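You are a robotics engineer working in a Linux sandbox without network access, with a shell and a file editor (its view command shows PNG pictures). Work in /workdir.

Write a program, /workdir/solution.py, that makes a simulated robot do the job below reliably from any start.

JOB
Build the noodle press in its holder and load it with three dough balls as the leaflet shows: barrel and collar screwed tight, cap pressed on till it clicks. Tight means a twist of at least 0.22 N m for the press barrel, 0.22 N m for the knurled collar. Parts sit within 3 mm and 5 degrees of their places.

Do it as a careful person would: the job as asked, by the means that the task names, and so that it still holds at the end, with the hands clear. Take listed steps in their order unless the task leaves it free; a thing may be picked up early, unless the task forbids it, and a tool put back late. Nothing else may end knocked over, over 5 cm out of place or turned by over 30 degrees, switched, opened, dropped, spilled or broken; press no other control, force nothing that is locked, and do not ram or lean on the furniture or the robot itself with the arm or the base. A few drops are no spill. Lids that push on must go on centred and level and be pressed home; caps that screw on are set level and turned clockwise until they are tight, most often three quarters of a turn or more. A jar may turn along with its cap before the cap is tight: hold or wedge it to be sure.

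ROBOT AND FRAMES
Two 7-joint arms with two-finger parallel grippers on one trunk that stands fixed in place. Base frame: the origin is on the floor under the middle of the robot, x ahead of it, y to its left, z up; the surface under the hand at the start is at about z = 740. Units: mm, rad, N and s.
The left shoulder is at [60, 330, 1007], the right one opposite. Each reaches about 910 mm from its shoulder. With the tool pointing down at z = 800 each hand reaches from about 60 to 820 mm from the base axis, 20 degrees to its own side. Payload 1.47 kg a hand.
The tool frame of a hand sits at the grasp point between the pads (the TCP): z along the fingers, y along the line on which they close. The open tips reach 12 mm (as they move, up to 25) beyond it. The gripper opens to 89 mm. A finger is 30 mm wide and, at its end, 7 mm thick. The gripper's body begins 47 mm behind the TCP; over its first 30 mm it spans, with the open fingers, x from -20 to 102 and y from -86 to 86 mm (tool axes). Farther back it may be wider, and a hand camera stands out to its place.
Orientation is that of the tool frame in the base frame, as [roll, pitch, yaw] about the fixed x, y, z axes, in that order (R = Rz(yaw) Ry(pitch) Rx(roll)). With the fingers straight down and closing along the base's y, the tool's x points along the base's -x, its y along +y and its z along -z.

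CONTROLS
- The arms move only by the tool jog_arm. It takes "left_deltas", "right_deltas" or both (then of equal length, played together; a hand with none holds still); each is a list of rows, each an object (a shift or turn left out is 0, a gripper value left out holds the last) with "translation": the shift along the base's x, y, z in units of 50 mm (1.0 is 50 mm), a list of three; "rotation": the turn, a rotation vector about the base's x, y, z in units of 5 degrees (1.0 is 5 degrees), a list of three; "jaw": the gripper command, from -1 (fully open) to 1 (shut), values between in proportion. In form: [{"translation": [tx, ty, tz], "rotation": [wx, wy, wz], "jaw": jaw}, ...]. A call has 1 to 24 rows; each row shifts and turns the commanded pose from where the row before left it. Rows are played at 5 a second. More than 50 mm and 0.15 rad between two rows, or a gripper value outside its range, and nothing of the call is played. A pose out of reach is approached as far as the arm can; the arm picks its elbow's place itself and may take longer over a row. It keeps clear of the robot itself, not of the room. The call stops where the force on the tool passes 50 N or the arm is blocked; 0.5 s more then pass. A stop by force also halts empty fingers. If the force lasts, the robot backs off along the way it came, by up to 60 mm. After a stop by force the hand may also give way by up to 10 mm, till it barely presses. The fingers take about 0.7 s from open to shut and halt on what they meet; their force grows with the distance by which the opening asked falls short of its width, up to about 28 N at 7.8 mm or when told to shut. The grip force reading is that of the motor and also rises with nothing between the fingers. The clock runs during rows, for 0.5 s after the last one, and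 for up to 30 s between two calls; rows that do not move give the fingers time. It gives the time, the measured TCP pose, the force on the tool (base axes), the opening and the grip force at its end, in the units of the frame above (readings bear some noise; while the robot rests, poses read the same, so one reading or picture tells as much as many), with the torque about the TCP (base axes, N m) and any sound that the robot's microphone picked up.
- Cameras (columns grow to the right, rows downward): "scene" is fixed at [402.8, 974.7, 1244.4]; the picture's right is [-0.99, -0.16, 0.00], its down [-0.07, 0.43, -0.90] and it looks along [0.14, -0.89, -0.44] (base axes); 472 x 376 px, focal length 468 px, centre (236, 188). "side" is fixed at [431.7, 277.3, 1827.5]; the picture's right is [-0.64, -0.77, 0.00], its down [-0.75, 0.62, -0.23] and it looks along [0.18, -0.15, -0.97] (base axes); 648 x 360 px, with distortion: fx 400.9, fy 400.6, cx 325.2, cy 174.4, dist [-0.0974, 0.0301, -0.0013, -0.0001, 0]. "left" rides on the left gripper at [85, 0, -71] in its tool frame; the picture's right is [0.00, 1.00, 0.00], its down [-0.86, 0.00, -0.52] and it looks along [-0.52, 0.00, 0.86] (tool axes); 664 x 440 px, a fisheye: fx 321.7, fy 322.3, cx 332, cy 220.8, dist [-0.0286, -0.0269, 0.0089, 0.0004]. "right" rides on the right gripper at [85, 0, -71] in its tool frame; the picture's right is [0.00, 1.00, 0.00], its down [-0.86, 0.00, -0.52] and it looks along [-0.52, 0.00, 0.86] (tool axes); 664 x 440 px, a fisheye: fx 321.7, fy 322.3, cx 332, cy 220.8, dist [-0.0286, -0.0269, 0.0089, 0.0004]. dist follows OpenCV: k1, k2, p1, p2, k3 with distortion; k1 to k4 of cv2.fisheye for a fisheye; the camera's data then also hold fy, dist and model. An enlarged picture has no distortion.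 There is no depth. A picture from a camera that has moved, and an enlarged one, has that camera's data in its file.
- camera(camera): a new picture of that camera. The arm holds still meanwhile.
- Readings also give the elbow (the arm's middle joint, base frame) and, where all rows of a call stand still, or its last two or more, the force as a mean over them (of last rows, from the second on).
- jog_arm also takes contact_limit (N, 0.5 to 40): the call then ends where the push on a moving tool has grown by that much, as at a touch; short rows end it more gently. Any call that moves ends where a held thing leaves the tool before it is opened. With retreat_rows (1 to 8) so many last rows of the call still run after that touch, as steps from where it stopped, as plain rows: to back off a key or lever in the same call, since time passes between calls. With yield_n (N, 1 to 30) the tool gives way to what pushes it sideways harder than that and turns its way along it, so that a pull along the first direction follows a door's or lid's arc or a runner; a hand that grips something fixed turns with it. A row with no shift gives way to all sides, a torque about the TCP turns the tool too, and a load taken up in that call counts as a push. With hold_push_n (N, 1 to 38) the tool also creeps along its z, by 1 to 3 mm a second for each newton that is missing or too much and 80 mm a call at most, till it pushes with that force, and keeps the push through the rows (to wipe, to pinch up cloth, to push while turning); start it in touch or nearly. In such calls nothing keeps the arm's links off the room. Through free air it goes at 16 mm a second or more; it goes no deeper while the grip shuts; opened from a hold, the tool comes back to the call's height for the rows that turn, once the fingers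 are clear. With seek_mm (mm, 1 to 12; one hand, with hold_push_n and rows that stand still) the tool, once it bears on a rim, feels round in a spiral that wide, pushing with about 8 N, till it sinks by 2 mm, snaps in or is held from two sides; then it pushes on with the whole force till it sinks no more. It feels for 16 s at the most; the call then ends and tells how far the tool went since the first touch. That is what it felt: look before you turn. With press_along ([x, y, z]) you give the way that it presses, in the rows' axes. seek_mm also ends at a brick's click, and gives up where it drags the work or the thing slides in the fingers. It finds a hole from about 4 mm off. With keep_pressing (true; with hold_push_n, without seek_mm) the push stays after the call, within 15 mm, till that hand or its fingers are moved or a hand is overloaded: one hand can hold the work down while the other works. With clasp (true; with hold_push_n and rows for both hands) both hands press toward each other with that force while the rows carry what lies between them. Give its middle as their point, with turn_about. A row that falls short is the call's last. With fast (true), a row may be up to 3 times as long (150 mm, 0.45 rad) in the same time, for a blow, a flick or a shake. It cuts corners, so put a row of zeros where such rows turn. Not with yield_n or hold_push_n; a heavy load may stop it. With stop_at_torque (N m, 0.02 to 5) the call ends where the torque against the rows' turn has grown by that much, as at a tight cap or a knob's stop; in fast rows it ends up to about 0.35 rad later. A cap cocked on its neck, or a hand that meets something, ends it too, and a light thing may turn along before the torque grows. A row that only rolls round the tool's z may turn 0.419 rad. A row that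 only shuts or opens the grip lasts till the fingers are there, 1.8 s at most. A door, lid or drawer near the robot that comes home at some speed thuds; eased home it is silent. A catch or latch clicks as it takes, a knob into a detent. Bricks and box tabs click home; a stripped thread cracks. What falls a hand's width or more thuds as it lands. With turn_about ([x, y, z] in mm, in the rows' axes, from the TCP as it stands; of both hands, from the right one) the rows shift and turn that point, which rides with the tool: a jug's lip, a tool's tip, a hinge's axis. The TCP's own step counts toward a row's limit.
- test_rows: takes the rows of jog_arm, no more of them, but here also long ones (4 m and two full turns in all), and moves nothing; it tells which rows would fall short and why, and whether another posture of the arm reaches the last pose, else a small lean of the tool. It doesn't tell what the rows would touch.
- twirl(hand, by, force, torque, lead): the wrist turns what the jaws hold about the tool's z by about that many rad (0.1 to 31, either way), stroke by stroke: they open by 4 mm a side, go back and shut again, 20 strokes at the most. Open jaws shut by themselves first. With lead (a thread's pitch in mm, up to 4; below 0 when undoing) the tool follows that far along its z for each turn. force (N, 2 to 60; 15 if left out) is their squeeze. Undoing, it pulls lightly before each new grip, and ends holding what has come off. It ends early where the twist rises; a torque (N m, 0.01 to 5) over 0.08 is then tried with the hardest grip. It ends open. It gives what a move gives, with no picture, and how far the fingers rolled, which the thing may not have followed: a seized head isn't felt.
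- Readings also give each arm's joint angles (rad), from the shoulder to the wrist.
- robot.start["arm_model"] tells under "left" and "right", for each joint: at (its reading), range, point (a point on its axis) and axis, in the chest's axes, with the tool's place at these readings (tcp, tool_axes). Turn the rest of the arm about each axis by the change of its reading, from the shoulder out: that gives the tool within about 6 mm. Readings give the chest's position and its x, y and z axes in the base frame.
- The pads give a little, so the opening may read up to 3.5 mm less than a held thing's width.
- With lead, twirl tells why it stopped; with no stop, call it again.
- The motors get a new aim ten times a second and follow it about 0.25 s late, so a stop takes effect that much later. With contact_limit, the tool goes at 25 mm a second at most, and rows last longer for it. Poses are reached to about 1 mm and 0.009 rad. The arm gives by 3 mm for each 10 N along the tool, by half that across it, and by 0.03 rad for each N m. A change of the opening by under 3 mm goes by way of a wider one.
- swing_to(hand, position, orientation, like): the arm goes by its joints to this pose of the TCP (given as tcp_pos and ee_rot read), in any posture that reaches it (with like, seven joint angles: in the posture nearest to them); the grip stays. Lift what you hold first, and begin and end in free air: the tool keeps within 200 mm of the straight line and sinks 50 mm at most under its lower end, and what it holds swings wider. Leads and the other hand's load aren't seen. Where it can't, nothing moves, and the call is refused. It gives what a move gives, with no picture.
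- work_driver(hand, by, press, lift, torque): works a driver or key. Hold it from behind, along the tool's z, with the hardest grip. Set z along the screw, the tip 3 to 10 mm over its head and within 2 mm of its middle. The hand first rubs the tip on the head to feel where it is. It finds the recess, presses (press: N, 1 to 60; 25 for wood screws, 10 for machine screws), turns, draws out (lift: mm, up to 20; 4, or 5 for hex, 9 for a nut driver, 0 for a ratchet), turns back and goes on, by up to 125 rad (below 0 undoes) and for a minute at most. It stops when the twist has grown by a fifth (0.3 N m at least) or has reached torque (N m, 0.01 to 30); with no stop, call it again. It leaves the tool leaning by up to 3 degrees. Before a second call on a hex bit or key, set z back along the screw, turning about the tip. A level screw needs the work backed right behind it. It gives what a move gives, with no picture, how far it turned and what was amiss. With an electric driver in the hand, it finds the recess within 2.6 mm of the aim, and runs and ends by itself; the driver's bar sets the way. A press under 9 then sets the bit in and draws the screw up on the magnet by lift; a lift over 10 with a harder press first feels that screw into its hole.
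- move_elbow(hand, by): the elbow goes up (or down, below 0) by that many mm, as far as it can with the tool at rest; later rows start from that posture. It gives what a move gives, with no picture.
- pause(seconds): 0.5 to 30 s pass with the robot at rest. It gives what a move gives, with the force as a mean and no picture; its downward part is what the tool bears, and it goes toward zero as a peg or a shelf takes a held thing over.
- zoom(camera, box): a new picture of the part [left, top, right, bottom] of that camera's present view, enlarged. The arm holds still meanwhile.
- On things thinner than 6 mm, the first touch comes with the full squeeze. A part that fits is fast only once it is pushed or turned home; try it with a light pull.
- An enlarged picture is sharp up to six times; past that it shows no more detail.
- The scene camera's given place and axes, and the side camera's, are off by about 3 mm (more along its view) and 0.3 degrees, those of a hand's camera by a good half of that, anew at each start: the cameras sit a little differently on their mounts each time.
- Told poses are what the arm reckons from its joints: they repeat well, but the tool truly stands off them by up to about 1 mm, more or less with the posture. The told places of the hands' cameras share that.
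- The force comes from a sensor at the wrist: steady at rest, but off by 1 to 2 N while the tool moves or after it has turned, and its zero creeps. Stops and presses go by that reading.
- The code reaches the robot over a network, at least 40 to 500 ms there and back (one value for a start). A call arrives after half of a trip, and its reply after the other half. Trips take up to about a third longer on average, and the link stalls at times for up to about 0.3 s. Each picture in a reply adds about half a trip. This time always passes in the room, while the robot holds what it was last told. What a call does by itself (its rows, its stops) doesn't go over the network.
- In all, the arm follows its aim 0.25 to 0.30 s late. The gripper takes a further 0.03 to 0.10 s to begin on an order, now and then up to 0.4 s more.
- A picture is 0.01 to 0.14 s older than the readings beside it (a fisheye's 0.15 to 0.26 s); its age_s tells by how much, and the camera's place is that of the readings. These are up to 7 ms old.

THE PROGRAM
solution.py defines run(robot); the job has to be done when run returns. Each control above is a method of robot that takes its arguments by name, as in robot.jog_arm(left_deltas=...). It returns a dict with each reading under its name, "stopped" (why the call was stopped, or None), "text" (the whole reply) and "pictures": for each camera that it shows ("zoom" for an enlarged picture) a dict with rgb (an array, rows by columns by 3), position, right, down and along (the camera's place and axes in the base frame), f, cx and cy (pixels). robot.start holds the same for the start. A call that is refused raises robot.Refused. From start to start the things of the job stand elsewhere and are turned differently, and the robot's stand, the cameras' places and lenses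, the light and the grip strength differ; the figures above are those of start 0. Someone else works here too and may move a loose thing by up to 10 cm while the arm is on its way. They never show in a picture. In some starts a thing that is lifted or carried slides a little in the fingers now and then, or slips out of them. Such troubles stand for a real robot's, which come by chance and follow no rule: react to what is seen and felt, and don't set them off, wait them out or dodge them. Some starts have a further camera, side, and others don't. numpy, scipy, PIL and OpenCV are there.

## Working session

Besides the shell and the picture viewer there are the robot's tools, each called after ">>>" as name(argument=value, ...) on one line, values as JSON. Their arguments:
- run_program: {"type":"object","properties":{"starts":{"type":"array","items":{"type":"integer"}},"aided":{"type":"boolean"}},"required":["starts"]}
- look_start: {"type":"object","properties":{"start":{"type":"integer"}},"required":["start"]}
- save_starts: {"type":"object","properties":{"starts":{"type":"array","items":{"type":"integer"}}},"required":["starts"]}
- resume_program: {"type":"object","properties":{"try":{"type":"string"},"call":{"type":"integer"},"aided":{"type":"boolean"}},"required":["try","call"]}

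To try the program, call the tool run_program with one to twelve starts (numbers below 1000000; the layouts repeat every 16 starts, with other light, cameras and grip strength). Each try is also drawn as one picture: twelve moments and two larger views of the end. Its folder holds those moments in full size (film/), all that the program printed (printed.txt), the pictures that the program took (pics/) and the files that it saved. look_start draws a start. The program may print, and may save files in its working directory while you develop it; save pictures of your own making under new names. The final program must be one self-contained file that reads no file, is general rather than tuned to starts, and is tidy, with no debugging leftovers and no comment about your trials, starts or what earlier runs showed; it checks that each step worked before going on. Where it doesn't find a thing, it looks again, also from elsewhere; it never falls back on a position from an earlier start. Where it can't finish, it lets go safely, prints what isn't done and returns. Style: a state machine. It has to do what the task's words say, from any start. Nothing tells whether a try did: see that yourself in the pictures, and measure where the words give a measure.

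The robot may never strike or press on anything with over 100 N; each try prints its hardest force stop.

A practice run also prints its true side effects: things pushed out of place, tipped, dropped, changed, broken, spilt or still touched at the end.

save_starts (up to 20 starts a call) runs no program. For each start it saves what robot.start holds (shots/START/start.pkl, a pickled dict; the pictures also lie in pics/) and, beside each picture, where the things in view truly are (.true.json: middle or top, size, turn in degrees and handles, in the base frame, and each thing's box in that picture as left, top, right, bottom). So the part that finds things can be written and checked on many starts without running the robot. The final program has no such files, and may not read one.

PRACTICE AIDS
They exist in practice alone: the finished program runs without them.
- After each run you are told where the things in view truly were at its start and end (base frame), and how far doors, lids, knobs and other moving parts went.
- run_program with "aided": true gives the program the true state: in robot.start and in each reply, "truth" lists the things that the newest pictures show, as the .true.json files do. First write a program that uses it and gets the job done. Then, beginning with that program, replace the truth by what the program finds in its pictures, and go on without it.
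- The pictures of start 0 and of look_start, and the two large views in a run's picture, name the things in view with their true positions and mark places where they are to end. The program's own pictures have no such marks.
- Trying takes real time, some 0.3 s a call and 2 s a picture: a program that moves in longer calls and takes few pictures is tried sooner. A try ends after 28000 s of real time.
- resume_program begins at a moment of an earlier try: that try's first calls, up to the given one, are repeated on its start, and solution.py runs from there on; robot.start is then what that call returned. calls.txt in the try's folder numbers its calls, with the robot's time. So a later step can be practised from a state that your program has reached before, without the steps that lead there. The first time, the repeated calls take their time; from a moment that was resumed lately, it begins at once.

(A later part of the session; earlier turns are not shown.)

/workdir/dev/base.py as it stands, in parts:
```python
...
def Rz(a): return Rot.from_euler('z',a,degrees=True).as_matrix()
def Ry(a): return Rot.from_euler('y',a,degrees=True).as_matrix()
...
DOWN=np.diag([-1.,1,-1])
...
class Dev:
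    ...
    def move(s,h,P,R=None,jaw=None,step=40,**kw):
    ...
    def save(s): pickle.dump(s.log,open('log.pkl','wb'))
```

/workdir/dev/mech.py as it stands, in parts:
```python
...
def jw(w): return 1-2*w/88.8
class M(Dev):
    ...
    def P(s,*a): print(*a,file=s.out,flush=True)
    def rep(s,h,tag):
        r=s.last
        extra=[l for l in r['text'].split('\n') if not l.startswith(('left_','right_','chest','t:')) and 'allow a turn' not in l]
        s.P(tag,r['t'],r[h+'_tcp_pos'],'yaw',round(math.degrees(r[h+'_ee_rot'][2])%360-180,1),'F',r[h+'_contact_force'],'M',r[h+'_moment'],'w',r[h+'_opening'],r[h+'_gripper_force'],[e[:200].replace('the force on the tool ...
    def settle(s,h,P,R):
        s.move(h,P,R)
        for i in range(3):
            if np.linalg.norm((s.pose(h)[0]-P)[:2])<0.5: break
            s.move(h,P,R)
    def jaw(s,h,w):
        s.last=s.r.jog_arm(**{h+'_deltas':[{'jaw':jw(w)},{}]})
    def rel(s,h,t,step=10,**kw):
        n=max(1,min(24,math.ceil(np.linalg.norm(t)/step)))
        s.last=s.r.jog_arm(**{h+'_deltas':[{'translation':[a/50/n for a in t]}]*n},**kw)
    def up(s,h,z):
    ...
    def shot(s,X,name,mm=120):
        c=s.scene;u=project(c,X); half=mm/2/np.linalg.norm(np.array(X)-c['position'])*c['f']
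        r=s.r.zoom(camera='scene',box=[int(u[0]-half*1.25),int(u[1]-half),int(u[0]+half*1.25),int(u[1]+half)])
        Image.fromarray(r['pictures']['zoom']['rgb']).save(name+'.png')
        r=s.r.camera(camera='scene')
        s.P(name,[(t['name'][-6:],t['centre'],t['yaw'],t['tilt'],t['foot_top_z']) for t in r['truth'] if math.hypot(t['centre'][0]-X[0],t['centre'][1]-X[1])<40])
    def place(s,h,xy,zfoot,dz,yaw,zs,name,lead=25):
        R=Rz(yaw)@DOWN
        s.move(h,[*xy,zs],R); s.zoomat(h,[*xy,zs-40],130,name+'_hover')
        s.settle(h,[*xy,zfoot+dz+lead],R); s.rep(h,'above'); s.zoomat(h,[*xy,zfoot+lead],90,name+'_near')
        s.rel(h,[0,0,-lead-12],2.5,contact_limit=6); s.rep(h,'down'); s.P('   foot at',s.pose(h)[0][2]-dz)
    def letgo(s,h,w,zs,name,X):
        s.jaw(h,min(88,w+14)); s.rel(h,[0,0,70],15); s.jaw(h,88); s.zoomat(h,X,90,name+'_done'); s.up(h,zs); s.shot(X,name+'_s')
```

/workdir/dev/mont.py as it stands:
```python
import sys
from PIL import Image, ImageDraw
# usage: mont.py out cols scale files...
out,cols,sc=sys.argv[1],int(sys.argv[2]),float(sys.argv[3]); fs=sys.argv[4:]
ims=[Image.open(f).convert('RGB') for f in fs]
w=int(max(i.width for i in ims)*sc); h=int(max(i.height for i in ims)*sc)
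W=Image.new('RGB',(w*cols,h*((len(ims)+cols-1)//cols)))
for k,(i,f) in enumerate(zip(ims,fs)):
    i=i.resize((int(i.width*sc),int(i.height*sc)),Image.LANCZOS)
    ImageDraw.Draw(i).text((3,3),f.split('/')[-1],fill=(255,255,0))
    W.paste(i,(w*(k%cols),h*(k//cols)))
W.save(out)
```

```bash
cd /workdir/runs/009*; sed -E "s/\('(e ring|le die|r seal|barrel|collar|e yoke)'[^)]*\),? ?//g" out.txt | cut -c1-420; python3 ../../dev/mont.py ../../pics/m1.png 5 0.55 ../008*/yoke_hover.png ../008*/yoke_near.png ../008*/yoke_done.png ../008*/collar_near.png ../008*/collar_done.png b1_near.png b3_near.png peek.png peg_near.png peg_done.png bar_near.png bar_done.png cap_near.png cap_done.png cap_s.png
```

```text
[0.637, 0.614, -0.094, 1.098, 0.056, 1.426, 0.965] 
right_ee_rot: [-3.136, -0.002, -0.412]
right_contact_force: [0.6, -0.5, -1.3]
right_mean force: [0.47, -0.4, -1.15]
right_moment: [0.06, 0.11, 0.0]
right_opening: 88.1
right_gripper_force: 0.1
right_joint angles: [0.637, 0.614, -0.094, 1.098, 0.056, 1.426, 0.965]
right_elbow: [233.0, -207.9, 1216.0]
chest position: [0.0, 0.2, 1007.1]
chest axes: [[1.0, 0.0, 0.0], [0.0, 1.0, 0.0], [0.0, 0.0, 1.0]]
grip 406.0 [600.0, -236.1, 774.0] yaw 0.3 F [-0.7, 0.2, 1.9] M [0.05, 0.0, -0.01] w 27.9 12.3 []
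drop 416.7 [595.1, 20.1, 931.3] yaw 0.3 F [0.4, 0.0, 0.1] M [-0.01, 0.08, -0.02] w 40.5 0.1 ['heard: thud']
b1_s [('h ball', [596.0, 19.0, 810.0], 168.0, 15, [792.0, 828.0]), ]
grip 430.3 [570.9, -113.2, 770.9] yaw 49.8 F [-0.7, 0.2, -0.7] M [0.04, -0.11, -0.09] w 27.5 12.2 []
drop 440.9 [591.2, 14.9, 937.1] yaw 49.5 F [-0.3, 0.7, -0.2] M [-0.06, -0.03, -0.09] w 40.5 0.0 ['heard: thud']
b2_s [('h ball', [590.0, 19.0, 836.0], -82.0, 90, [818.0, 855.0]), ('h ball', [600.0, 19.0, 810.0], 168.0, 21, [790.0, 830.0]), ]
grip 450.3 [506.1, 1.4, 770.6] yaw 10.1 F [-0.1, 0.0, -0.5] M [-0.01, -0.02, -0.02] w 27.5 12.2 []
drop 457.9 [592.5, 19.5, 936.9] yaw 10.0 F [-0.1, -0.1, -0.7] M [0.02, -0.03, -0.02] w 40.5 0.1 []
b3_s [('h ball', [599.0, 18.0, 863.0], 143.0, 132, [839.0, 886.0]), ('h ball', [590.0, 20.0, 836.0], -82.0, 91, [817.0, 855.0]), ('h ball', [600.0, 19.0, 810.0], 168.0, 21, [790.0, 830.0]), ]
peek 461.1 [669.7, 62.4, 1042.8] yaw 30.2 F [-0.4, 0.7, -0.5] M [-0.09, -0.07, -0.07] w 88.7 0.1 []
grip 471.7 [460.3, -70.7, 814.6] yaw 0.0 F [-0.4, -0.4, -0.4] M [0.05, 0.02, -0.01] w 35.7 25.9 []
lift 474.3 [459.7, -71.4, 1019.5] yaw 0.4 F [0.2, -0.5, -0.9] M [0.06, 0.04, -0.02] w 35.7 26.3 []
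above 477.4 [594.9, 19.8, 992.2] yaw -0.1 F [0.1, -0.4, -0.8] M [0.05, 0.03, -0.02] w 35.7 25.7 []
down 482.5 [595.1, 19.5, 950.8] yaw -0.2 F [-0.3, -0.9, 2.1] M [0.07, -0.07, 0.01] w 35.7 25.8 ['stopped in row 20 (right hand): touch']
   foot at 876.5921818411099
peg_s [('h ball', [599.0, 19.0, 862.0], 143.0, 133, [839.0, 886.0]), ('h ball', [590.0, 20.0, 836.0], -82.0, 91, [817.0, 855.0]), ('h ball', [600.0, 20.0, 810.0], 168.0, 21, [790.0, 830.0]), ('er peg', [594.0, 20.0, 929.0], -16.0, 1, [876.0, 982.0]), ]
grip 503.5 [715.6, -172.8, 763.5] yaw -91.0 F [0.4, -0.2, -0.2] M [0.12, 0.02, 0.05] w 52.0 25.4 []
lift 505.7 [714.9, -172.5, 930.1] yaw -91.0 F [0.7, -0.2, -1.2] M [0.03, 0.1, 0.01] w 52.0 25.7 []
above 511.3 [594.9, 20.1, 1018.3] yaw -90.1 F [0.3, -0.2, -1.1] M [0.03, 0.05, 0.01] w 52.0 25.9 []
down 516.6 [594.9, 19.2, 974.6] yaw -90.2 F [0.2, -0.1, 0.5] M [-0.01, -0.04, 0.0] w 52.0 26.3 ['stopped in row 21 (right hand): touch']
   foot at 950.8543827137902
bar_s [('h ball', [599.0, 18.0, 862.0], 142.0, 132, [839.0, 886.0]), ('h ball', [590.0, 20.0, 836.0], -82.0, 91, [817.0, 855.0]), ('h ball', [600.0, 20.0, 810.0], 168.0, 20, [790.0, 830.0]), ('er peg', [593.0, 19.0, 929.0], -16.0, 3, [875.0, 982.0]), ('er bar', [591.0, 19.0, 959.0], -90.0, 3, [949.0, 969.0]), ]
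grip 536.5 [590.6, -316.0, 770.2] yaw -0.0 F [-0.3, -0.3, 0.0] M [0.06, -0.05, 0.0] w 25.5 25.9 []
lift 539.4 [589.6, -316.3, 1039.4] yaw -0.0 F [-0.6, 0.0, -0.6] M [0.01, -0.1, -0.01] w 25.5 26.4 []
above 543.3 [595.0, 19.8, 1022.4] yaw -0.0 F [-0.6, 0.2, 0.5] M [0.0, -0.09, -0.01] w 25.5 25.7 []
down 546.0 [595.0, 20.0, 1010.1] yaw -0.0 F [0.5, -0.5, 0.8] M [0.05, 0.07, 0.01] w 25.5 26.2 ['stopped in row 8 (right hand): touch']
   foot at 980.2904259360203
cap_s0 [('h ball', [599.0, 18.0, 862.0], 142.0, 133, [839.0, 886.0]), ('h ball', [590.0, 20.0, 836.0], -82.0, 91, [817.0, 855.0]), ('h ball', [600.0, 20.0, 810.0], 168.0, 20, [790.0, 830.0]), ('er peg', [593.0, 20.0, 928.0], -16.0, 3, [874.0, 982.0]), ('er bar', [591.0, 19.0, 959.0], -91.0, 3, [949.0, 968.0]), ('er cap', [594.0, 21.0, 991.0], 11.0, 0, [980.0, 1002.0])]
push 548.1 [594.9, 20.3, 1009.2] yaw -0.1 F [-0.1, -0.7, 7.4] M [0.03, 0.07, 0.0] w 25.5 26.0 []
cap_s8 [('h ball', [599.0, 18.0, 862.0], 142.0, 133, [838.0, 886.0]), ('h ball', [590.0, 20.0, 836.0], -82.0, 91, [817.0, 855.0]), ('h ball', [600.0, 20.0, 810.0], 168.0, 20, [790.0, 830.0]), ('er peg', [593.0, 20.0, 928.0], -17.0, 4, [874.0, 981.0]), ('er bar', [591.0, 20.0, 958.0], -91.0, 4, [948.0, 968.0]), ('er cap', [594.0, 21.0, 990.0], 11.0, 1, [979.0, 1001.0])]
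push 550.3 [595.7, 20.4, 1005.3] yaw -0.1 F [1.8, -0.9, 10.3] M [-0.06, 0.09, 0.02] w 25.5 25.3 []
cap_s15 [('h ball', [599.0, 18.0, 862.0], 142.0, 133, [838.0, 886.0]), ('h ball', [590.0, 20.0, 836.0], -82.0, 91, [817.0, 855.0]), ('h ball', [600.0, 20.0, 810.0], 168.0, 20, [790.0, 830.0]), ('er peg', [593.0, 21.0, 928.0], -17.0, 3, [874.0, 981.0]), ('er bar', [592.0, 21.0, 958.0], -91.0, 3, [946.0, 970.0]), ('er cap', [594.0, 21.0, 983.0], 19.0, 20, [967.0, 998.0])]
push 552.5 [595.3, 21.6, 994.9] yaw -0.1 F [1.1, 0.3, 15.9] M [0.0, -0.07, 0.0] w 25.5 25.6 []
cap_s22 [('h ball', [599.0, 18.0, 858.0], 143.0, 135, [834.0, 882.0]), ('h ball', [590.0, 20.0, 836.0], -81.0, 90, [817.0, 854.0]), ('h ball', [599.0, 20.0, 810.0], 168.0, 19, [790.0, 829.0]), ('er peg', [594.0, 21.0, 924.0], -16.0, 3, [870.0, 977.0]), ('er bar', [593.0, 22.0, 954.0], -90.0, 3, [940.0, 968.0]), ('er cap', [594.0, 22.0, 976.0], 19.0, 18, [961.0, 991.0])]
push 554.6 [596.0, 21.2, 976.7] yaw -0.1 F [0.4, -0.6, 16.0] M [0.04, -0.14, 0.01] w 25.5 26.0 []
cap_s30 [('h ball', [600.0, 18.0, 842.0], 144.0, 132, [818.0, 866.0]), ('h ball', [590.0, 20.0, 830.0], -71.0, 67, [809.0, 851.0]), ('h ball', [597.0, 21.0, 806.0], 167.0, 10, [790.0, 823.0]), ('er peg', [595.0, 20.0, 908.0], -14.0, 1, [854.0, 961.0]), ('er bar', [595.0, 21.0, 938.0], -88.0, 1, [926.0, 950.0]), ('er cap', [596.0, 22.0, 959.0], 19.0, 10, [945.0, 972.0])]
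cap_s [('h ball', [600.0, 19.0, 862.0], 148.0, 133, [839.0, 886.0]), ('h ball', [590.0, 20.0, 836.0], -79.0, 91, [817.0, 855.0]), ('h ball', [600.0, 20.0, 810.0], 167.0, 17, [791.0, 829.0]), ('er peg', [593.0, 18.0, 928.0], -12.0, 3, [875.0, 982.0]), ('er bar', [593.0, 17.0, 959.0], -85.0, 3, [944.0, 974.0]), ('er cap', [591.0, 16.0, 979.0], 19.0, 3, [967.0, 990.0])]
```

View /workdir/pics/m1.png

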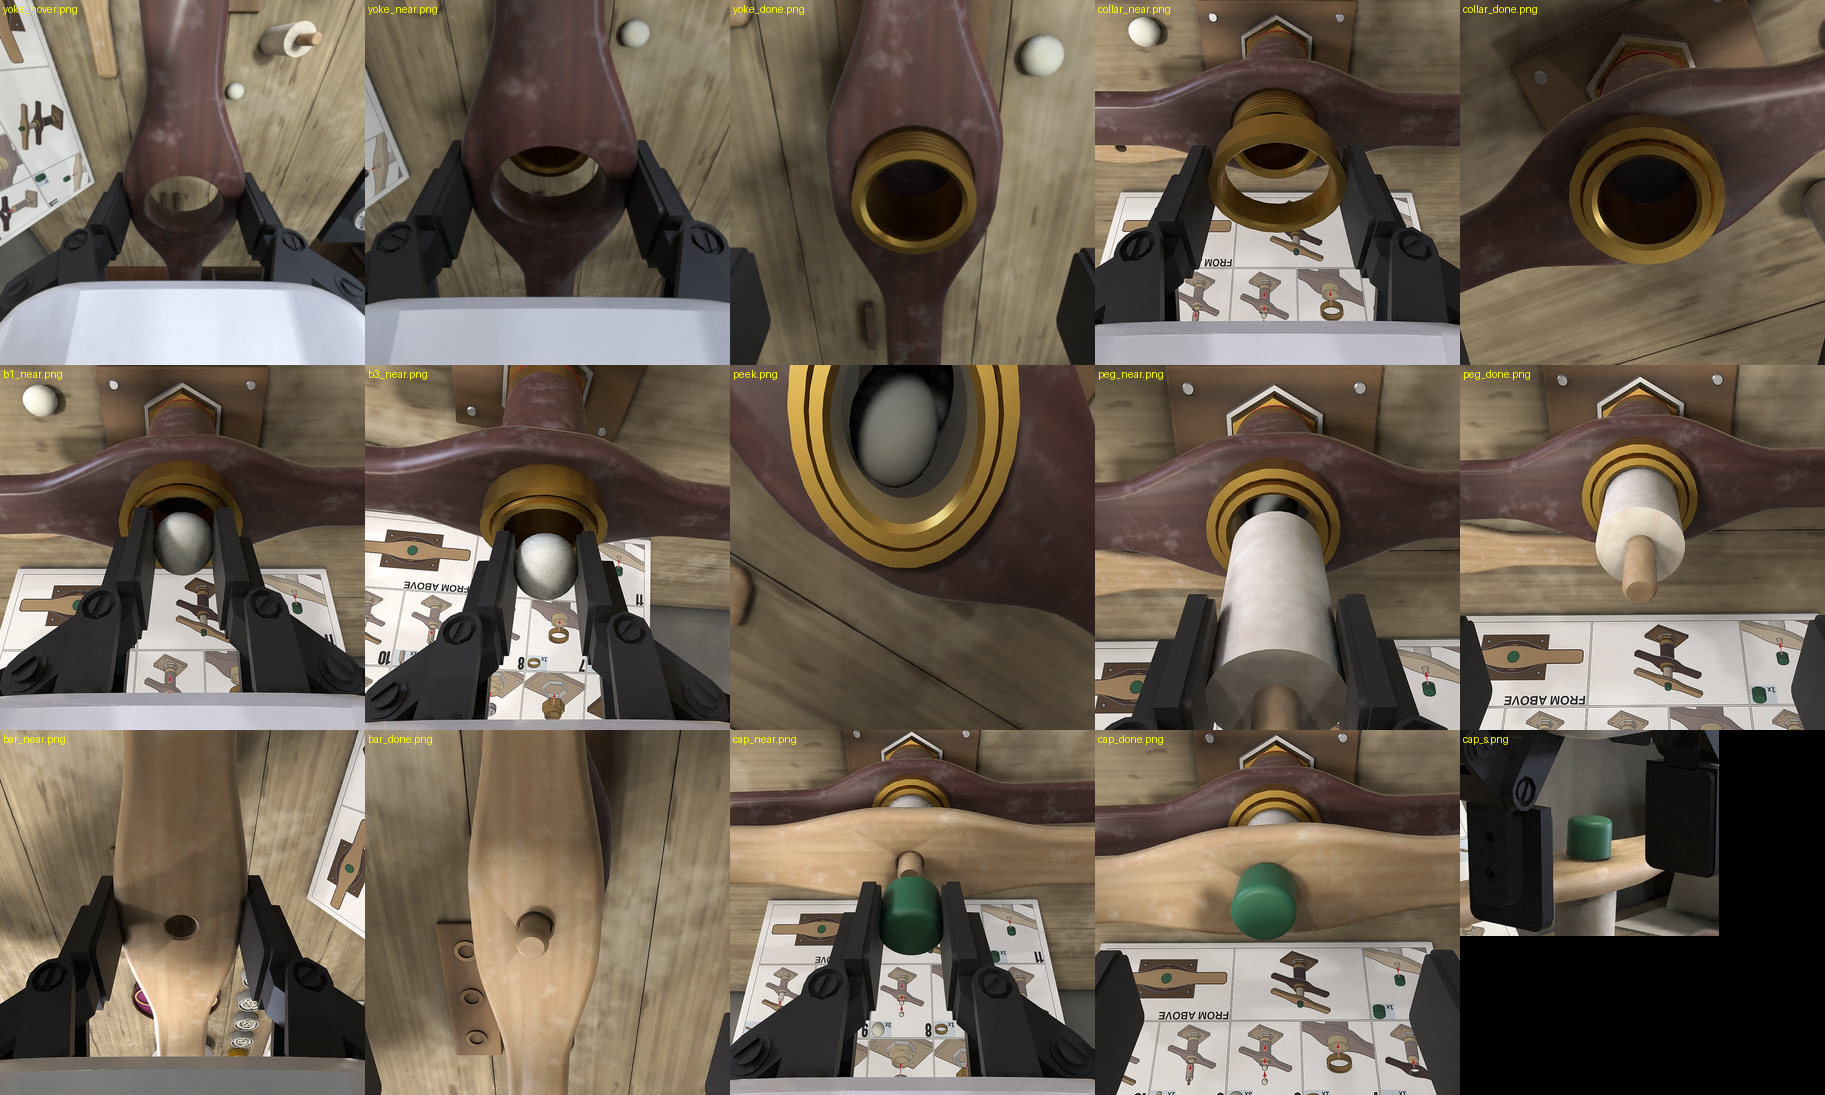

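```bash
cd /workdir && awk '$2>538 && $2<546' runs/009*/calls.txt; cat dev/base.py dev/mech.py > solution.py; cat >> solution.py <<'EOF'
def run(robot):
    d=M(robot); H=(595.0,19.7)
    h='right'; dz=29.9
    d.place(h,(590.3,18.7),967,dz,0,1040,'cap',25); d.shot([*H,970],'cap_s0')
    for i in range(12):
        d.last=robot.jog_arm(right_deltas=[{'translation':[0,0,-0.02]},{},{}]); d.rep(h,'push')
        if i%3==2: d.shot([*H,970],f'cap_s{i}')
        if 'click' in d.last['text']: d.P({k:v for k,v in d.last.items() if 'click' in str(v) and k!='text'}); break
    d.shot([*H,970],f'cap_sx')
    d.settle(h,[594,19.7,997.5],DOWN); d.rep(h,'centre'); d.shot([*H,970],f'cap_sc')
    d.letgo(h,26,1040,'cap',[*H,980])
    for i in range(3):
        robot.pause(seconds=10); d.shot([*H,970],f'cap_w{i}')
    d.save()
EOF
```

```text
278 539.4 s jog_arm
279 542.0 s jog_arm
280 542.1 s zoom
281 543.3 s jog_arm
282 543.4 s zoom
```

>>> resume_program(try="009_start1", call=279, aided=true)

```text
start 1: the program ran to its end; ended at 611 s after 54 calls; force stops 0; side effects: none; picture: runs/010_start1/film.png
truly, at the start (base frame, mm): six-sided die ring middle [535.0, 164.0, 757.0], turned -76.0 degrees; seven-hole die middle [395.0, 282.0, 747.0], turned -122.0 degrees; rubber seal middle [551.0, 291.0, 742.0], turned 99.0 degrees; dark handle yoke middle [731.0, 168.0, 749.0], turned -95.0 degrees; stiff dough ball middle [508.0, 2.0, 754.0], turned 19.0 degrees; stiff dough ball middle [574.0, -108.0, 754.0], turned -49.0 degrees; stiff dough ball middle [600.0, -236.0, 754.0], turned 168.0 degrees; plunger peg middle [460.0, -71.0, 792.0], turned -15.0 degrees; pale plunger bar middle [715.0, -173.0, 748.0], turned -91.0 degrees; press barrel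 middle [409.0, 52.0, 803.0], turned -15.0 degrees; knurled collar middle [415.0, -150.0, 747.0], turned 91.0 degrees; plunger cap middle [590.0, -316.0, 750.0], turned 12.0 degrees
truly, at the end (base frame, mm): six-sided die ring middle [595.0, 20.0, 771.0], turned -89.0 degrees; rubber seal middle [596.0, 20.0, 776.0], turned 100.0 degrees; dark handle yoke middle [595.0, 20.0, 880.0], turned -88.0 degrees; stiff dough ball middle [600.0, 20.0, 810.0], turned 168.0 degrees; plunger peg middle [593.0, 20.0, 928.0], turned -17.0 degrees; pale plunger bar middle [592.0, 20.0, 959.0], turned -91.0 degrees; press barrel middle [595.0, 20.0, 842.0], turned -24.0 degrees; knurled collar middle [595.0, 20.0, 896.0], turned 82.0 degrees; plunger cap middle [590.0, 20.0, 978.0], turned 12.0 degrees; press leaflet middle [899.0, 5.0, 873.0], turned -90.0 degrees
```

```bash
cd /workdir/runs/010*; sed -E "s/\('(e ring|le die|r seal|barrel|collar|e yoke|h ball)'[^)]*\),? ?//g" out.txt | cut -c1-420
```

```text
above 546.9 [590.6, 18.7, 1021.3] yaw 0.0 F [-0.4, 0.3, 0.2] M [-0.03, -0.07, -0.01] w 25.5 26.1 []
down 550.5 [590.7, 18.7, 998.0] yaw 0.0 F [0.1, -0.5, 2.3] M [0.05, -0.11, 0.01] w 25.5 25.8 ['stopped in row 12 (right hand): touch']
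   foot at 968.1
cap_s0 [('er peg', [593.0, 20.0, 928.0], -17.0, 4, [874.0, 982.0]), ('er bar', [591.0, 19.0, 959.0], -91.0, 4, [949.0, 968.0]), ('er cap', [590.0, 19.0, 979.0], 11.0, 0, [968.0, 990.0])]
push 552.3 [590.8, 18.8, 997.6] yaw 0.0 F [0.3, -0.4, 3.5] M [0.04, -0.07, 0.01] w 25.5 26.3 []
push 553.5 [590.8, 18.8, 997.5] yaw 0.0 F [0.1, -0.4, 4.0] M [0.02, -0.1, 0.0] w 25.5 25.9 []
push 554.8 [590.7, 18.9, 997.3] yaw 0.0 F [0.2, -1.0, 5.5] M [0.08, -0.07, 0.0] w 25.5 25.9 []
cap_s2 [('er peg', [593.0, 20.0, 928.0], -17.0, 4, [874.0, 982.0]), ('er bar', [591.0, 19.0, 958.0], -91.0, 4, [948.0, 968.0]), ('er cap', [590.0, 20.0, 978.0], 11.0, 0, [968.0, 989.0])]
push 556.5 [590.2, 18.5, 997.0] yaw -0.1 F [1.2, -0.3, 6.4] M [0.03, -0.04, 0.0] w 25.5 25.8 []
push 557.8 [590.4, 18.7, 996.9] yaw 0.0 F [0.8, -0.6, 6.6] M [0.07, -0.07, 0.0] w 25.5 25.9 []
push 559.0 [590.5, 19.2, 996.7] yaw 0.0 F [0.0, -0.9, 7.7] M [0.11, -0.12, 0.0] w 25.5 25.6 []
cap_s5 [('er peg', [593.0, 20.0, 928.0], -17.0, 4, [874.0, 981.0]), ('er bar', [591.0, 20.0, 958.0], -91.0, 4, [948.0, 968.0]), ('er cap', [590.0, 20.0, 977.0], 11.0, 0, [967.0, 988.0])]
push 560.8 [590.4, 19.0, 996.4] yaw -0.1 F [0.9, -0.6, 9.1] M [0.06, -0.09, 0.0] w 25.5 26.2 []
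push 562.1 [591.0, 19.2, 995.3] yaw -0.1 F [0.7, -1.2, 10.5] M [-0.05, -0.14, -0.02] w 25.5 25.7 ['heard: snap']
push 563.3 [590.9, 19.0, 995.2] yaw -0.1 F [1.0, -1.1, 10.9] M [0.01, -0.11, -0.02] w 25.5 25.8 []
cap_s8 [('er peg', [593.0, 20.0, 927.0], -17.0, 4, [874.0, 981.0]), ('er bar', [591.0, 20.0, 958.0], -91.0, 4, [948.0, 968.0]), ('er cap', [590.0, 20.0, 977.0], 12.0, 2, [965.0, 988.0])]
push 565.1 [590.8, 19.0, 995.1] yaw -0.1 F [0.9, -1.1, 12.0] M [-0.01, -0.11, -0.02] w 25.5 25.5 []
push 566.3 [590.8, 19.0, 995.0] yaw -0.1 F [0.9, -1.4, 13.1] M [-0.01, -0.08, -0.02] w 25.5 26.0 []
push 567.6 [590.7, 19.0, 994.8] yaw -0.2 F [0.4, -1.7, 14.6] M [-0.01, -0.13, -0.02] w 25.5 25.7 []
cap_s11 [('er peg', [593.0, 20.0, 927.0], -17.0, 3, [873.0, 981.0]), ('er bar', [591.0, 20.0, 957.0], -91.0, 3, [948.0, 967.0]), ('er cap', [590.0, 20.0, 976.0], 12.0, 3, [965.0, 987.0])]
cap_sx [('er peg', [593.0, 20.0, 927.0], -17.0, 3, [873.0, 981.0]), ('er bar', [591.0, 20.0, 957.0], -91.0, 3, [947.0, 967.0]), ('er cap', [590.0, 20.0, 976.0], 12.0, 3, [965.0, 987.0])]
centre 570.3 [593.8, 19.7, 995.3] yaw 0.1 F [-1.2, -1.8, 9.0] M [0.04, 0.15, 0.0] w 25.5 25.6 []
cap_sc [('er peg', [594.0, 20.0, 927.0], -17.0, 2, [874.0, 980.0]), ('er bar', [594.0, 20.0, 958.0], -91.0, 2, [948.0, 967.0]), ('er cap', [593.0, 20.0, 976.0], 12.0, 2, [965.0, 987.0])]
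cap_s [('er peg', [593.0, 20.0, 928.0], -17.0, 3, [875.0, 982.0]), ('er bar', [592.0, 20.0, 959.0], -91.0, 3, [949.0, 969.0]), ('er cap', [590.0, 20.0, 978.0], 12.0, 3, [966.0, 989.0])]
cap_w0 [('er peg', [593.0, 20.0, 928.0], -17.0, 3, [875.0, 982.0]), ('er bar', [592.0, 20.0, 959.0], -91.0, 3, [949.0, 969.0]), ('er cap', [590.0, 20.0, 978.0], 12.0, 3, [966.0, 989.0])]
cap_w1 [('er peg', [593.0, 20.0, 928.0], -17.0, 3, [875.0, 982.0]), ('er bar', [592.0, 20.0, 959.0], -91.0, 3, [949.0, 969.0]), ('er cap', [590.0, 20.0, 978.0], 12.0, 3, [966.0, 989.0])]
cap_w2 [('er peg', [593.0, 20.0, 928.0], -17.0, 3, [875.0, 982.0]), ('er bar', [592.0, 20.0, 959.0], -91.0, 3, [949.0, 969.0]), ('er cap', [590.0, 20.0, 978.0], 12.0, 3, [966.0, 989.0])]
```

```bash
cd /workdir; ls . dev runs; tail -1 runs/010*/calls.txt; cat dev/base.py dev/mech.py > solution.py; cat >> solution.py <<'EOF'
def run(robot):
    d=M(robot); H=(595.0,19.7)
    h='right'
    R=Rz(-90)@DOWN
    for k,dx in enumerate((0,-0.8,-1.5)):
        d.move(h,[592,19.7,1040],R,jaw=jw(70)); d.settle(h,[592,19.7,975],R); d.jaw(h,0); d.rep(h,'grip'); d.shot([*H,970],f'g{k}')
        d.settle(h,[595+dx,19.7,979],R); d.rep(h,'lifted'); d.shot([*H,970],f'l{k}')
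        d.rel(h,[0,0,-8],1,contact_limit=3); d.rep(h,'down'); d.shot([*H,970],f'd{k}')
        d.jaw(h,66); d.shot([*H,970],f'r{k}'); d.rel(h,[0,0,60],15)
        for i in range(3):
            robot.pause(seconds=20); d.shot([*H,970],f'w{k}{i}')
    d.save()
EOF
```

```text
.:
dev
pics
runs
shots
solution.py
start0

dev:
base.py
geo.py
mech.py
mont.py

runs:
002_start1
003_start1
004_start1
005_start1
006_start1
007_start1
008_start1
009_start1
010_start1
333 611.4 s camera
```

>>> resume_program(try="010_start1", call=333, aided=true)

```text
start 1: the program ran to its end; ended at 848 s after 84 calls; force stops 0; side effects: none; picture: runs/011_start1/film.png
truly, at the start (base frame, mm): six-sided die ring middle [535.0, 164.0, 757.0], turned -76.0 degrees; seven-hole die middle [395.0, 282.0, 747.0], turned -122.0 degrees; rubber seal middle [551.0, 291.0, 742.0], turned 99.0 degrees; dark handle yoke middle [731.0, 168.0, 749.0], turned -95.0 degrees; stiff dough ball middle [508.0, 2.0, 754.0], turned 19.0 degrees; stiff dough ball middle [574.0, -108.0, 754.0], turned -49.0 degrees; stiff dough ball middle [600.0, -236.0, 754.0], turned 168.0 degrees; plunger peg middle [460.0, -71.0, 792.0], turned -15.0 degrees; pale plunger bar middle [715.0, -173.0, 748.0], turned -91.0 degrees; press barrel middle [409.0, 52.0, 803.0], turned -15.0 degrees; knurled collar middle [415.0, -150.0, 747.0], turned 91.0 degrees; plunger cap middle [590.0, -316.0, 750.0], turned 12.0 degrees
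truly, at the end (base frame, mm): six-sided die ring middle [595.0, 20.0, 771.0], turned -89.0 degrees; rubber seal middle [596.0, 20.0, 776.0], turned 100.0 degrees; dark handle yoke middle [595.0, 20.0, 880.0], turned -88.0 degrees; plunger peg middle [593.0, 20.0, 929.0], turned -16.0 degrees; pale plunger bar middle [592.0, 21.0, 959.0], turned -90.0 degrees; press barrel middle [595.0, 20.0, 842.0], turned -24.0 degrees; knurled collar middle [595.0, 20.0, 896.0], turned 82.0 degrees; plunger cap middle [591.0, 21.0, 978.0], turned 13.0 degrees; press leaflet middle [899.0, 5.0, 873.0], turned -90.0 degrees
```

```bash
cd /workdir/runs/011*; sed -E "s/\('(e ring|le die|r seal|barrel|collar|e yoke|h ball)'[^)]*\),? ?//g" out.txt | cut -c1-420
```

```text
grip 621.6 [592.0, 19.1, 975.5] yaw -89.9 F [-0.1, -0.7, -0.8] M [0.09, -0.04, 0.02] w 52.7 25.8 []
g0 [('er peg', [593.0, 20.0, 928.0], -17.0, 3, [875.0, 982.0]), ('er bar', [592.0, 20.0, 959.0], -91.0, 3, [949.0, 969.0]), ('er cap', [590.0, 20.0, 978.0], 12.0, 3, [966.0, 989.0])]
lifted 624.7 [595.3, 19.6, 979.2] yaw -90.4 F [-1.2, -1.1, -1.4] M [0.09, 0.18, 0.02] w 52.4 25.7 []
l0 [('er peg', [595.0, 20.0, 932.0], -17.0, 1, [879.0, 985.0]), ('er bar', [595.0, 21.0, 962.0], -91.0, 2, [953.0, 972.0]), ('er cap', [594.0, 21.0, 981.0], 12.0, 1, [970.0, 992.0])]
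down 627.5 [594.6, 19.5, 976.0] yaw -90.4 F [-0.9, -0.1, 0.2] M [0.01, -0.02, 0.0] w 52.4 25.1 ['stopped in row 8 (right hand): touch']
d0 [('er peg', [594.0, 20.0, 929.0], -17.0, 2, [876.0, 982.0]), ('er bar', [594.0, 20.0, 959.0], -91.0, 2, [950.0, 969.0]), ('er cap', [593.0, 20.0, 978.0], 12.0, 2, [967.0, 989.0])]
r0 [('er peg', [593.0, 20.0, 929.0], -17.0, 3, [875.0, 982.0]), ('er bar', [592.0, 21.0, 959.0], -91.0, 3, [949.0, 970.0]), ('er cap', [590.0, 21.0, 978.0], 12.0, 3, [966.0, 989.0])]
w00 [('er peg', [593.0, 20.0, 929.0], -17.0, 3, [875.0, 982.0]), ('er bar', [592.0, 21.0, 959.0], -91.0, 3, [949.0, 970.0]), ('er cap', [590.0, 21.0, 978.0], 12.0, 3, [966.0, 989.0])]
w01 [('er peg', [593.0, 20.0, 929.0], -17.0, 3, [875.0, 982.0]), ('er bar', [592.0, 21.0, 959.0], -91.0, 3, [949.0, 970.0]), ('er cap', [590.0, 21.0, 978.0], 12.0, 3, [966.0, 989.0])]
w02 [('er peg', [593.0, 20.0, 929.0], -17.0, 3, [875.0, 982.0]), ('er bar', [592.0, 21.0, 959.0], -91.0, 3, [949.0, 970.0]), ('er cap', [590.0, 21.0, 978.0], 12.0, 3, [966.0, 989.0])]
grip 700.2 [592.0, 19.5, 974.9] yaw -89.9 F [-0.2, 0.4, -0.4] M [-0.05, -0.06, 0.01] w 52.7 26.4 []
g1 [('er peg', [593.0, 20.0, 929.0], -17.0, 3, [875.0, 982.0]), ('er bar', [592.0, 21.0, 959.0], -91.0, 3, [949.0, 969.0]), ('er cap', [591.0, 21.0, 978.0], 12.0, 3, [966.0, 989.0])]
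lifted 702.4 [594.0, 20.1, 979.6] yaw -89.9 F [0.1, -0.1, -2.2] M [0.0, 0.04, 0.0] w 52.4 25.9 []
l1 [('er peg', [594.0, 21.0, 933.0], -16.0, 2, [880.0, 986.0]), ('er bar', [594.0, 21.0, 964.0], -91.0, 2, [953.0, 974.0]), ('er cap', [593.0, 21.0, 982.0], 12.0, 2, [971.0, 993.0])]
down 705.4 [593.9, 19.7, 975.0] yaw -89.9 F [-0.8, 0.2, 0.3] M [-0.03, 0.02, 0.0] w 52.4 26.0 ['stopped in row 8 (right hand): touch']
d1 [('er peg', [594.0, 20.0, 929.0], -16.0, 2, [875.0, 982.0]), ('er bar', [593.0, 21.0, 959.0], -91.0, 2, [949.0, 969.0]), ('er cap', [592.0, 21.0, 978.0], 12.0, 2, [967.0, 989.0])]
r1 [('er peg', [593.0, 21.0, 929.0], -16.0, 3, [875.0, 982.0]), ('er bar', [592.0, 21.0, 959.0], -91.0, 3, [948.0, 970.0]), ('er cap', [591.0, 21.0, 978.0], 12.0, 3, [966.0, 989.0])]
w10 [('er peg', [593.0, 21.0, 929.0], -16.0, 3, [875.0, 982.0]), ('er bar', [592.0, 21.0, 959.0], -91.0, 3, [948.0, 970.0]), ('er cap', [591.0, 21.0, 978.0], 12.0, 3, [966.0, 989.0])]
w11 [('er peg', [593.0, 21.0, 929.0], -16.0, 3, [875.0, 982.0]), ('er bar', [592.0, 21.0, 959.0], -91.0, 3, [948.0, 970.0]), ('er cap', [591.0, 21.0, 978.0], 12.0, 3, [966.0, 989.0])]
w12 [('er peg', [593.0, 21.0, 929.0], -16.0, 3, [875.0, 982.0]), ('er bar', [592.0, 21.0, 959.0], -91.0, 3, [948.0, 970.0]), ('er cap', [591.0, 21.0, 978.0], 12.0, 3, [966.0, 989.0])]
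grip 776.6 [591.8, 20.1, 975.2] yaw -90.4 F [-0.5, 0.1, 0.4] M [-0.02, -0.11, 0.0] w 52.4 25.9 []
g2 [('er peg', [593.0, 20.0, 929.0], -16.0, 3, [875.0, 982.0]), ('er bar', [591.0, 21.0, 959.0], -91.0, 3, [948.0, 970.0]), ('er cap', [591.0, 21.0, 978.0], 13.0, 3, [966.0, 989.0])]
lifted 778.0 [593.5, 20.1, 979.0] yaw -89.9 F [-0.6, 0.3, -1.5] M [-0.03, -0.03, 0.0] w 52.4 25.5 []
l2 [('er peg', [594.0, 20.0, 932.0], -16.0, 2, [879.0, 985.0]), ('er bar', [593.0, 21.0, 963.0], -90.0, 3, [951.0, 974.0]), ('er cap', [592.0, 21.0, 981.0], 13.0, 2, [970.0, 992.0])]
down 780.6 [593.3, 20.0, 975.0] yaw -89.9 F [-0.6, -0.3, 1.2] M [0.07, 0.02, 0.0] w 52.4 26.4 ['stopped in row 7 (right hand): touch']
d2 [('er peg', [593.0, 20.0, 928.0], -16.0, 3, [875.0, 982.0]), ('er bar', [593.0, 21.0, 959.0], -90.0, 3, [948.0, 970.0]), ('er cap', [591.0, 21.0, 978.0], 13.0, 3, [966.0, 989.0])]
r2 [('er peg', [593.0, 20.0, 929.0], -16.0, 3, [875.0, 982.0]), ('er bar', [592.0, 21.0, 959.0], -90.0, 3, [948.0, 970.0]), ('er cap', [591.0, 21.0, 978.0], 13.0, 3, [966.0, 989.0])]
w20 [('er peg', [593.0, 20.0, 929.0], -16.0, 3, [875.0, 982.0]), ('er bar', [592.0, 21.0, 959.0], -90.0, 3, [948.0, 970.0]), ('er cap', [591.0, 21.0, 978.0], 13.0, 3, [966.0, 989.0])]
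w21 [('er peg', [593.0, 20.0, 929.0], -16.0, 3, [875.0, 982.0]), ('er bar', [592.0, 21.0, 959.0], -90.0, 3, [948.0, 970.0]), ('er cap', [591.0, 21.0, 978.0], 13.0, 3, [966.0, 989.0])]
w22 [('er peg', [593.0, 20.0, 929.0], -16.0, 3, [875.0, 982.0]), ('er bar', [592.0, 21.0, 959.0], -90.0, 3, [948.0, 970.0]), ('er cap', [591.0, 21.0, 978.0], 13.0, 3, [966.0, 989.0])]
```

```bash
cd /workdir && cat dev/base.py dev/mech.py > solution.py; cat >> solution.py <<'EOF'
def run(robot):
    d=M(robot); H=(595.0,19.7)
    h='right'
    R=Rz(-90)@DOWN
    for k,(dx,tl) in enumerate(((-0.7,0),(0,1.0),(1.5,2))):
        d.move(h,[591,19.7,1040],R,jaw=jw(44)); d.settle(h,[591,19.7,995],R); d.jaw(h,0); d.rep(h,'grip'); d.shot([*H,970],f'g{k}')
        d.settle(h,[595+dx,19.7,999],Ry(tl)@R); d.rep(h,'lifted'); d.shot([*H,970],f'l{k}')
        d.rel(h,[0,0,-8],1,contact_limit=3); d.rep(h,'down'); d.shot([*H,970],f'd{k}')
        d.jaw(h,44); d.shot([*H,970],f'r{k}'); d.rel(h,[0,0,40],15)
        for i in range(2):
            robot.pause(seconds=20); d.shot([*H,970],f'w{k}{i}')
    d.save()
EOF
```

```text
(no output)
```

>>> resume_program(try="010_start1", call=333, aided=true)

```text
start 1: the program ran to its end; ended at 783 s after 75 calls; force stops 0; side effects: none; picture: runs/012_start1/film.png
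truly, at the start (base frame, mm): six-sided die ring middle [535.0, 164.0, 757.0], turned -76.0 degrees; seven-hole die middle [395.0, 282.0, 747.0], turned -122.0 degrees; rubber seal middle [551.0, 291.0, 742.0], turned 99.0 degrees; dark handle yoke middle [731.0, 168.0, 749.0], turned -95.0 degrees; stiff dough ball middle [508.0, 2.0, 754.0], turned 19.0 degrees; stiff dough ball middle [574.0, -108.0, 754.0], turned -49.0 degrees; stiff dough ball middle [600.0, -236.0, 754.0], turned 168.0 degrees; plunger peg middle [460.0, -71.0, 792.0], turned -15.0 degrees; pale plunger bar middle [715.0, -173.0, 748.0], turned -91.0 degrees; press barrel middle [409.0, 52.0, 803.0], turned -15.0 degrees; knurled collar middle [415.0, -150.0, 747.0], turned 91.0 degrees; plunger cap middle [590.0, -316.0, 750.0], turned 12.0 degrees
truly, at the end (base frame, mm): six-sided die ring middle [595.0, 20.0, 771.0], turned -89.0 degrees; rubber seal middle [596.0, 20.0, 776.0], turned 100.0 degrees; dark handle yoke middle [595.0, 20.0, 880.0], turned -88.0 degrees; plunger peg middle [594.0, 22.0, 929.0], turned -16.0 degrees; pale plunger bar middle [593.0, 23.0, 959.0], turned -90.0 degrees; press barrel middle [595.0, 20.0, 842.0], turned -24.0 degrees; knurled collar middle [595.0, 20.0, 896.0], turned 82.0 degrees; plunger cap middle [593.0, 24.0, 978.0], turned 13.0 degrees; press leaflet middle [899.0, 5.0, 873.0], turned -90.0 degrees
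```

```bash
cd /workdir/runs/012*; sed -E "s/\('(e ring|le die|r seal|barrel|collar|e yoke|h ball)'[^)]*\),? ?//g" out.txt | cut -c1-420
```

```text
grip 621.3 [590.6, 19.5, 995.5] yaw -89.9 F [0.6, -0.3, -0.3] M [0.03, -0.05, 0.01] w 25.8 25.7 []
g0 [('er peg', [593.0, 20.0, 928.0], -17.0, 3, [875.0, 982.0]), ('er bar', [592.0, 20.0, 959.0], -91.0, 3, [949.0, 969.0]), ('er cap', [590.0, 20.0, 978.0], 12.0, 3, [966.0, 989.0])]
lifted 622.9 [594.4, 19.8, 998.4] yaw -89.8 F [-0.3, -0.6, -1.9] M [0.05, 0.06, 0.02] w 25.5 25.5 []
l0 [('er peg', [595.0, 20.0, 931.0], -16.0, 1, [878.0, 984.0]), ('er bar', [595.0, 20.0, 961.0], -90.0, 1, [952.0, 971.0]), ('er cap', [594.0, 21.0, 980.0], 12.0, 1, [969.0, 991.0])]
down 625.3 [594.3, 19.9, 996.1] yaw -89.9 F [0.2, -0.2, 0.7] M [0.0, 0.03, 0.0] w 25.5 26.3 ['stopped in row 7 (right hand): touch']
d0 [('er peg', [595.0, 20.0, 929.0], -16.0, 1, [876.0, 982.0]), ('er bar', [595.0, 20.0, 959.0], -90.0, 1, [949.0, 969.0]), ('er cap', [594.0, 21.0, 978.0], 13.0, 1, [967.0, 989.0])]
r0 [('er peg', [593.0, 21.0, 929.0], -16.0, 3, [875.0, 982.0]), ('er bar', [592.0, 21.0, 959.0], -90.0, 3, [947.0, 971.0]), ('er cap', [591.0, 21.0, 978.0], 13.0, 3, [966.0, 989.0])]
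w00 [('er peg', [593.0, 21.0, 929.0], -16.0, 3, [875.0, 982.0]), ('er bar', [592.0, 21.0, 959.0], -90.0, 3, [947.0, 971.0]), ('er cap', [591.0, 21.0, 978.0], 13.0, 3, [966.0, 989.0])]
w01 [('er peg', [593.0, 21.0, 929.0], -16.0, 3, [875.0, 982.0]), ('er bar', [592.0, 21.0, 959.0], -90.0, 3, [947.0, 971.0]), ('er cap', [591.0, 21.0, 978.0], 13.0, 3, [966.0, 989.0])]
grip 677.1 [591.1, 19.5, 995.4] yaw -89.6 F [1.3, -0.2, -0.1] M [0.04, 0.09, 0.01] w 25.8 25.8 []
g1 [('er peg', [593.0, 21.0, 929.0], -16.0, 3, [875.0, 982.0]), ('er bar', [592.0, 21.0, 959.0], -90.0, 3, [947.0, 971.0]), ('er cap', [591.0, 21.0, 978.0], 13.0, 3, [966.0, 989.0])]
lifted 679.3 [595.0, 19.4, 999.1] yaw -90.1 F [0.5, 0.9, -1.6] M [-0.04, 0.15, 0.0] w 25.5 25.9 []
l1 [('er peg', [595.0, 20.0, 932.0], -16.0, 1, [879.0, 986.0]), ('er bar', [595.0, 21.0, 963.0], -90.0, 1, [951.0, 975.0]), ('er cap', [594.0, 21.0, 982.0], 12.0, 1, [971.0, 993.0])]
down 682.1 [595.4, 20.2, 995.9] yaw -90.1 F [-0.3, -0.2, 0.6] M [0.03, -0.05, 0.0] w 25.5 25.9 ['stopped in row 8 (right hand): touch']
d1 [('er peg', [595.0, 21.0, 929.0], -16.0, 2, [875.0, 982.0]), ('er bar', [595.0, 21.0, 959.0], -90.0, 2, [947.0, 971.0]), ('er cap', [595.0, 22.0, 978.0], 13.0, 2, [967.0, 989.0])]
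r1 [('er peg', [594.0, 21.0, 929.0], -16.0, 3, [875.0, 982.0]), ('er bar', [592.0, 22.0, 959.0], -90.0, 3, [944.0, 974.0]), ('er cap', [592.0, 23.0, 978.0], 13.0, 3, [966.0, 989.0])]
w10 [('er peg', [594.0, 21.0, 929.0], -16.0, 3, [875.0, 982.0]), ('er bar', [592.0, 22.0, 959.0], -90.0, 3, [944.0, 974.0]), ('er cap', [592.0, 23.0, 978.0], 13.0, 3, [966.0, 989.0])]
w11 [('er peg', [594.0, 21.0, 929.0], -16.0, 3, [875.0, 982.0]), ('er bar', [592.0, 22.0, 959.0], -90.0, 3, [944.0, 974.0]), ('er cap', [592.0, 23.0, 978.0], 13.0, 3, [966.0, 989.0])]
grip 732.0 [591.5, 19.2, 995.5] yaw -89.6 F [0.5, -1.0, -0.2] M [0.08, -0.12, 0.0] w 25.8 26.1 []
g2 [('er peg', [593.0, 21.0, 929.0], -16.0, 3, [875.0, 982.0]), ('er bar', [592.0, 22.0, 959.0], -90.0, 3, [944.0, 974.0]), ('er cap', [591.0, 23.0, 978.0], 13.0, 3, [966.0, 989.0])]
lifted 734.2 [596.3, 19.7, 1000.3] yaw -90.2 F [-0.4, -0.1, -1.6] M [0.02, -0.06, 0.0] w 25.5 25.7 []
l2 [('er peg', [595.0, 21.0, 933.0], -16.0, 2, [880.0, 986.0]), ('er bar', [596.0, 22.0, 964.0], -90.0, 2, [949.0, 978.0]), ('er cap', [596.0, 23.0, 982.0], 12.0, 2, [971.0, 994.0])]
down 736.9 [596.6, 19.6, 996.0] yaw -90.2 F [-0.3, 0.0, -0.6] M [0.0, -0.06, 0.0] w 25.5 25.7 ['stopped in row 8 (right hand): touch']
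d2 [('er peg', [596.0, 21.0, 929.0], -16.0, 2, [876.0, 982.0]), ('er bar', [596.0, 22.0, 959.0], -90.0, 2, [945.0, 974.0]), ('er cap', [596.0, 23.0, 978.0], 13.0, 2, [967.0, 989.0])]
r2 [('er peg', [594.0, 22.0, 929.0], -16.0, 4, [875.0, 983.0]), ('er bar', [593.0, 23.0, 959.0], -90.0, 4, [942.0, 976.0]), ('er cap', [593.0, 24.0, 978.0], 13.0, 4, [966.0, 989.0])]
w20 [('er peg', [594.0, 22.0, 929.0], -16.0, 4, [875.0, 983.0]), ('er bar', [593.0, 23.0, 959.0], -90.0, 4, [942.0, 976.0]), ('er cap', [593.0, 24.0, 978.0], 13.0, 4, [966.0, 989.0])]
w21 [('er peg', [594.0, 22.0, 929.0], -16.0, 4, [875.0, 983.0]), ('er bar', [593.0, 23.0, 959.0], -90.0, 4, [942.0, 976.0]), ('er cap', [593.0, 24.0, 978.0], 13.0, 4, [966.0, 989.0])]
```

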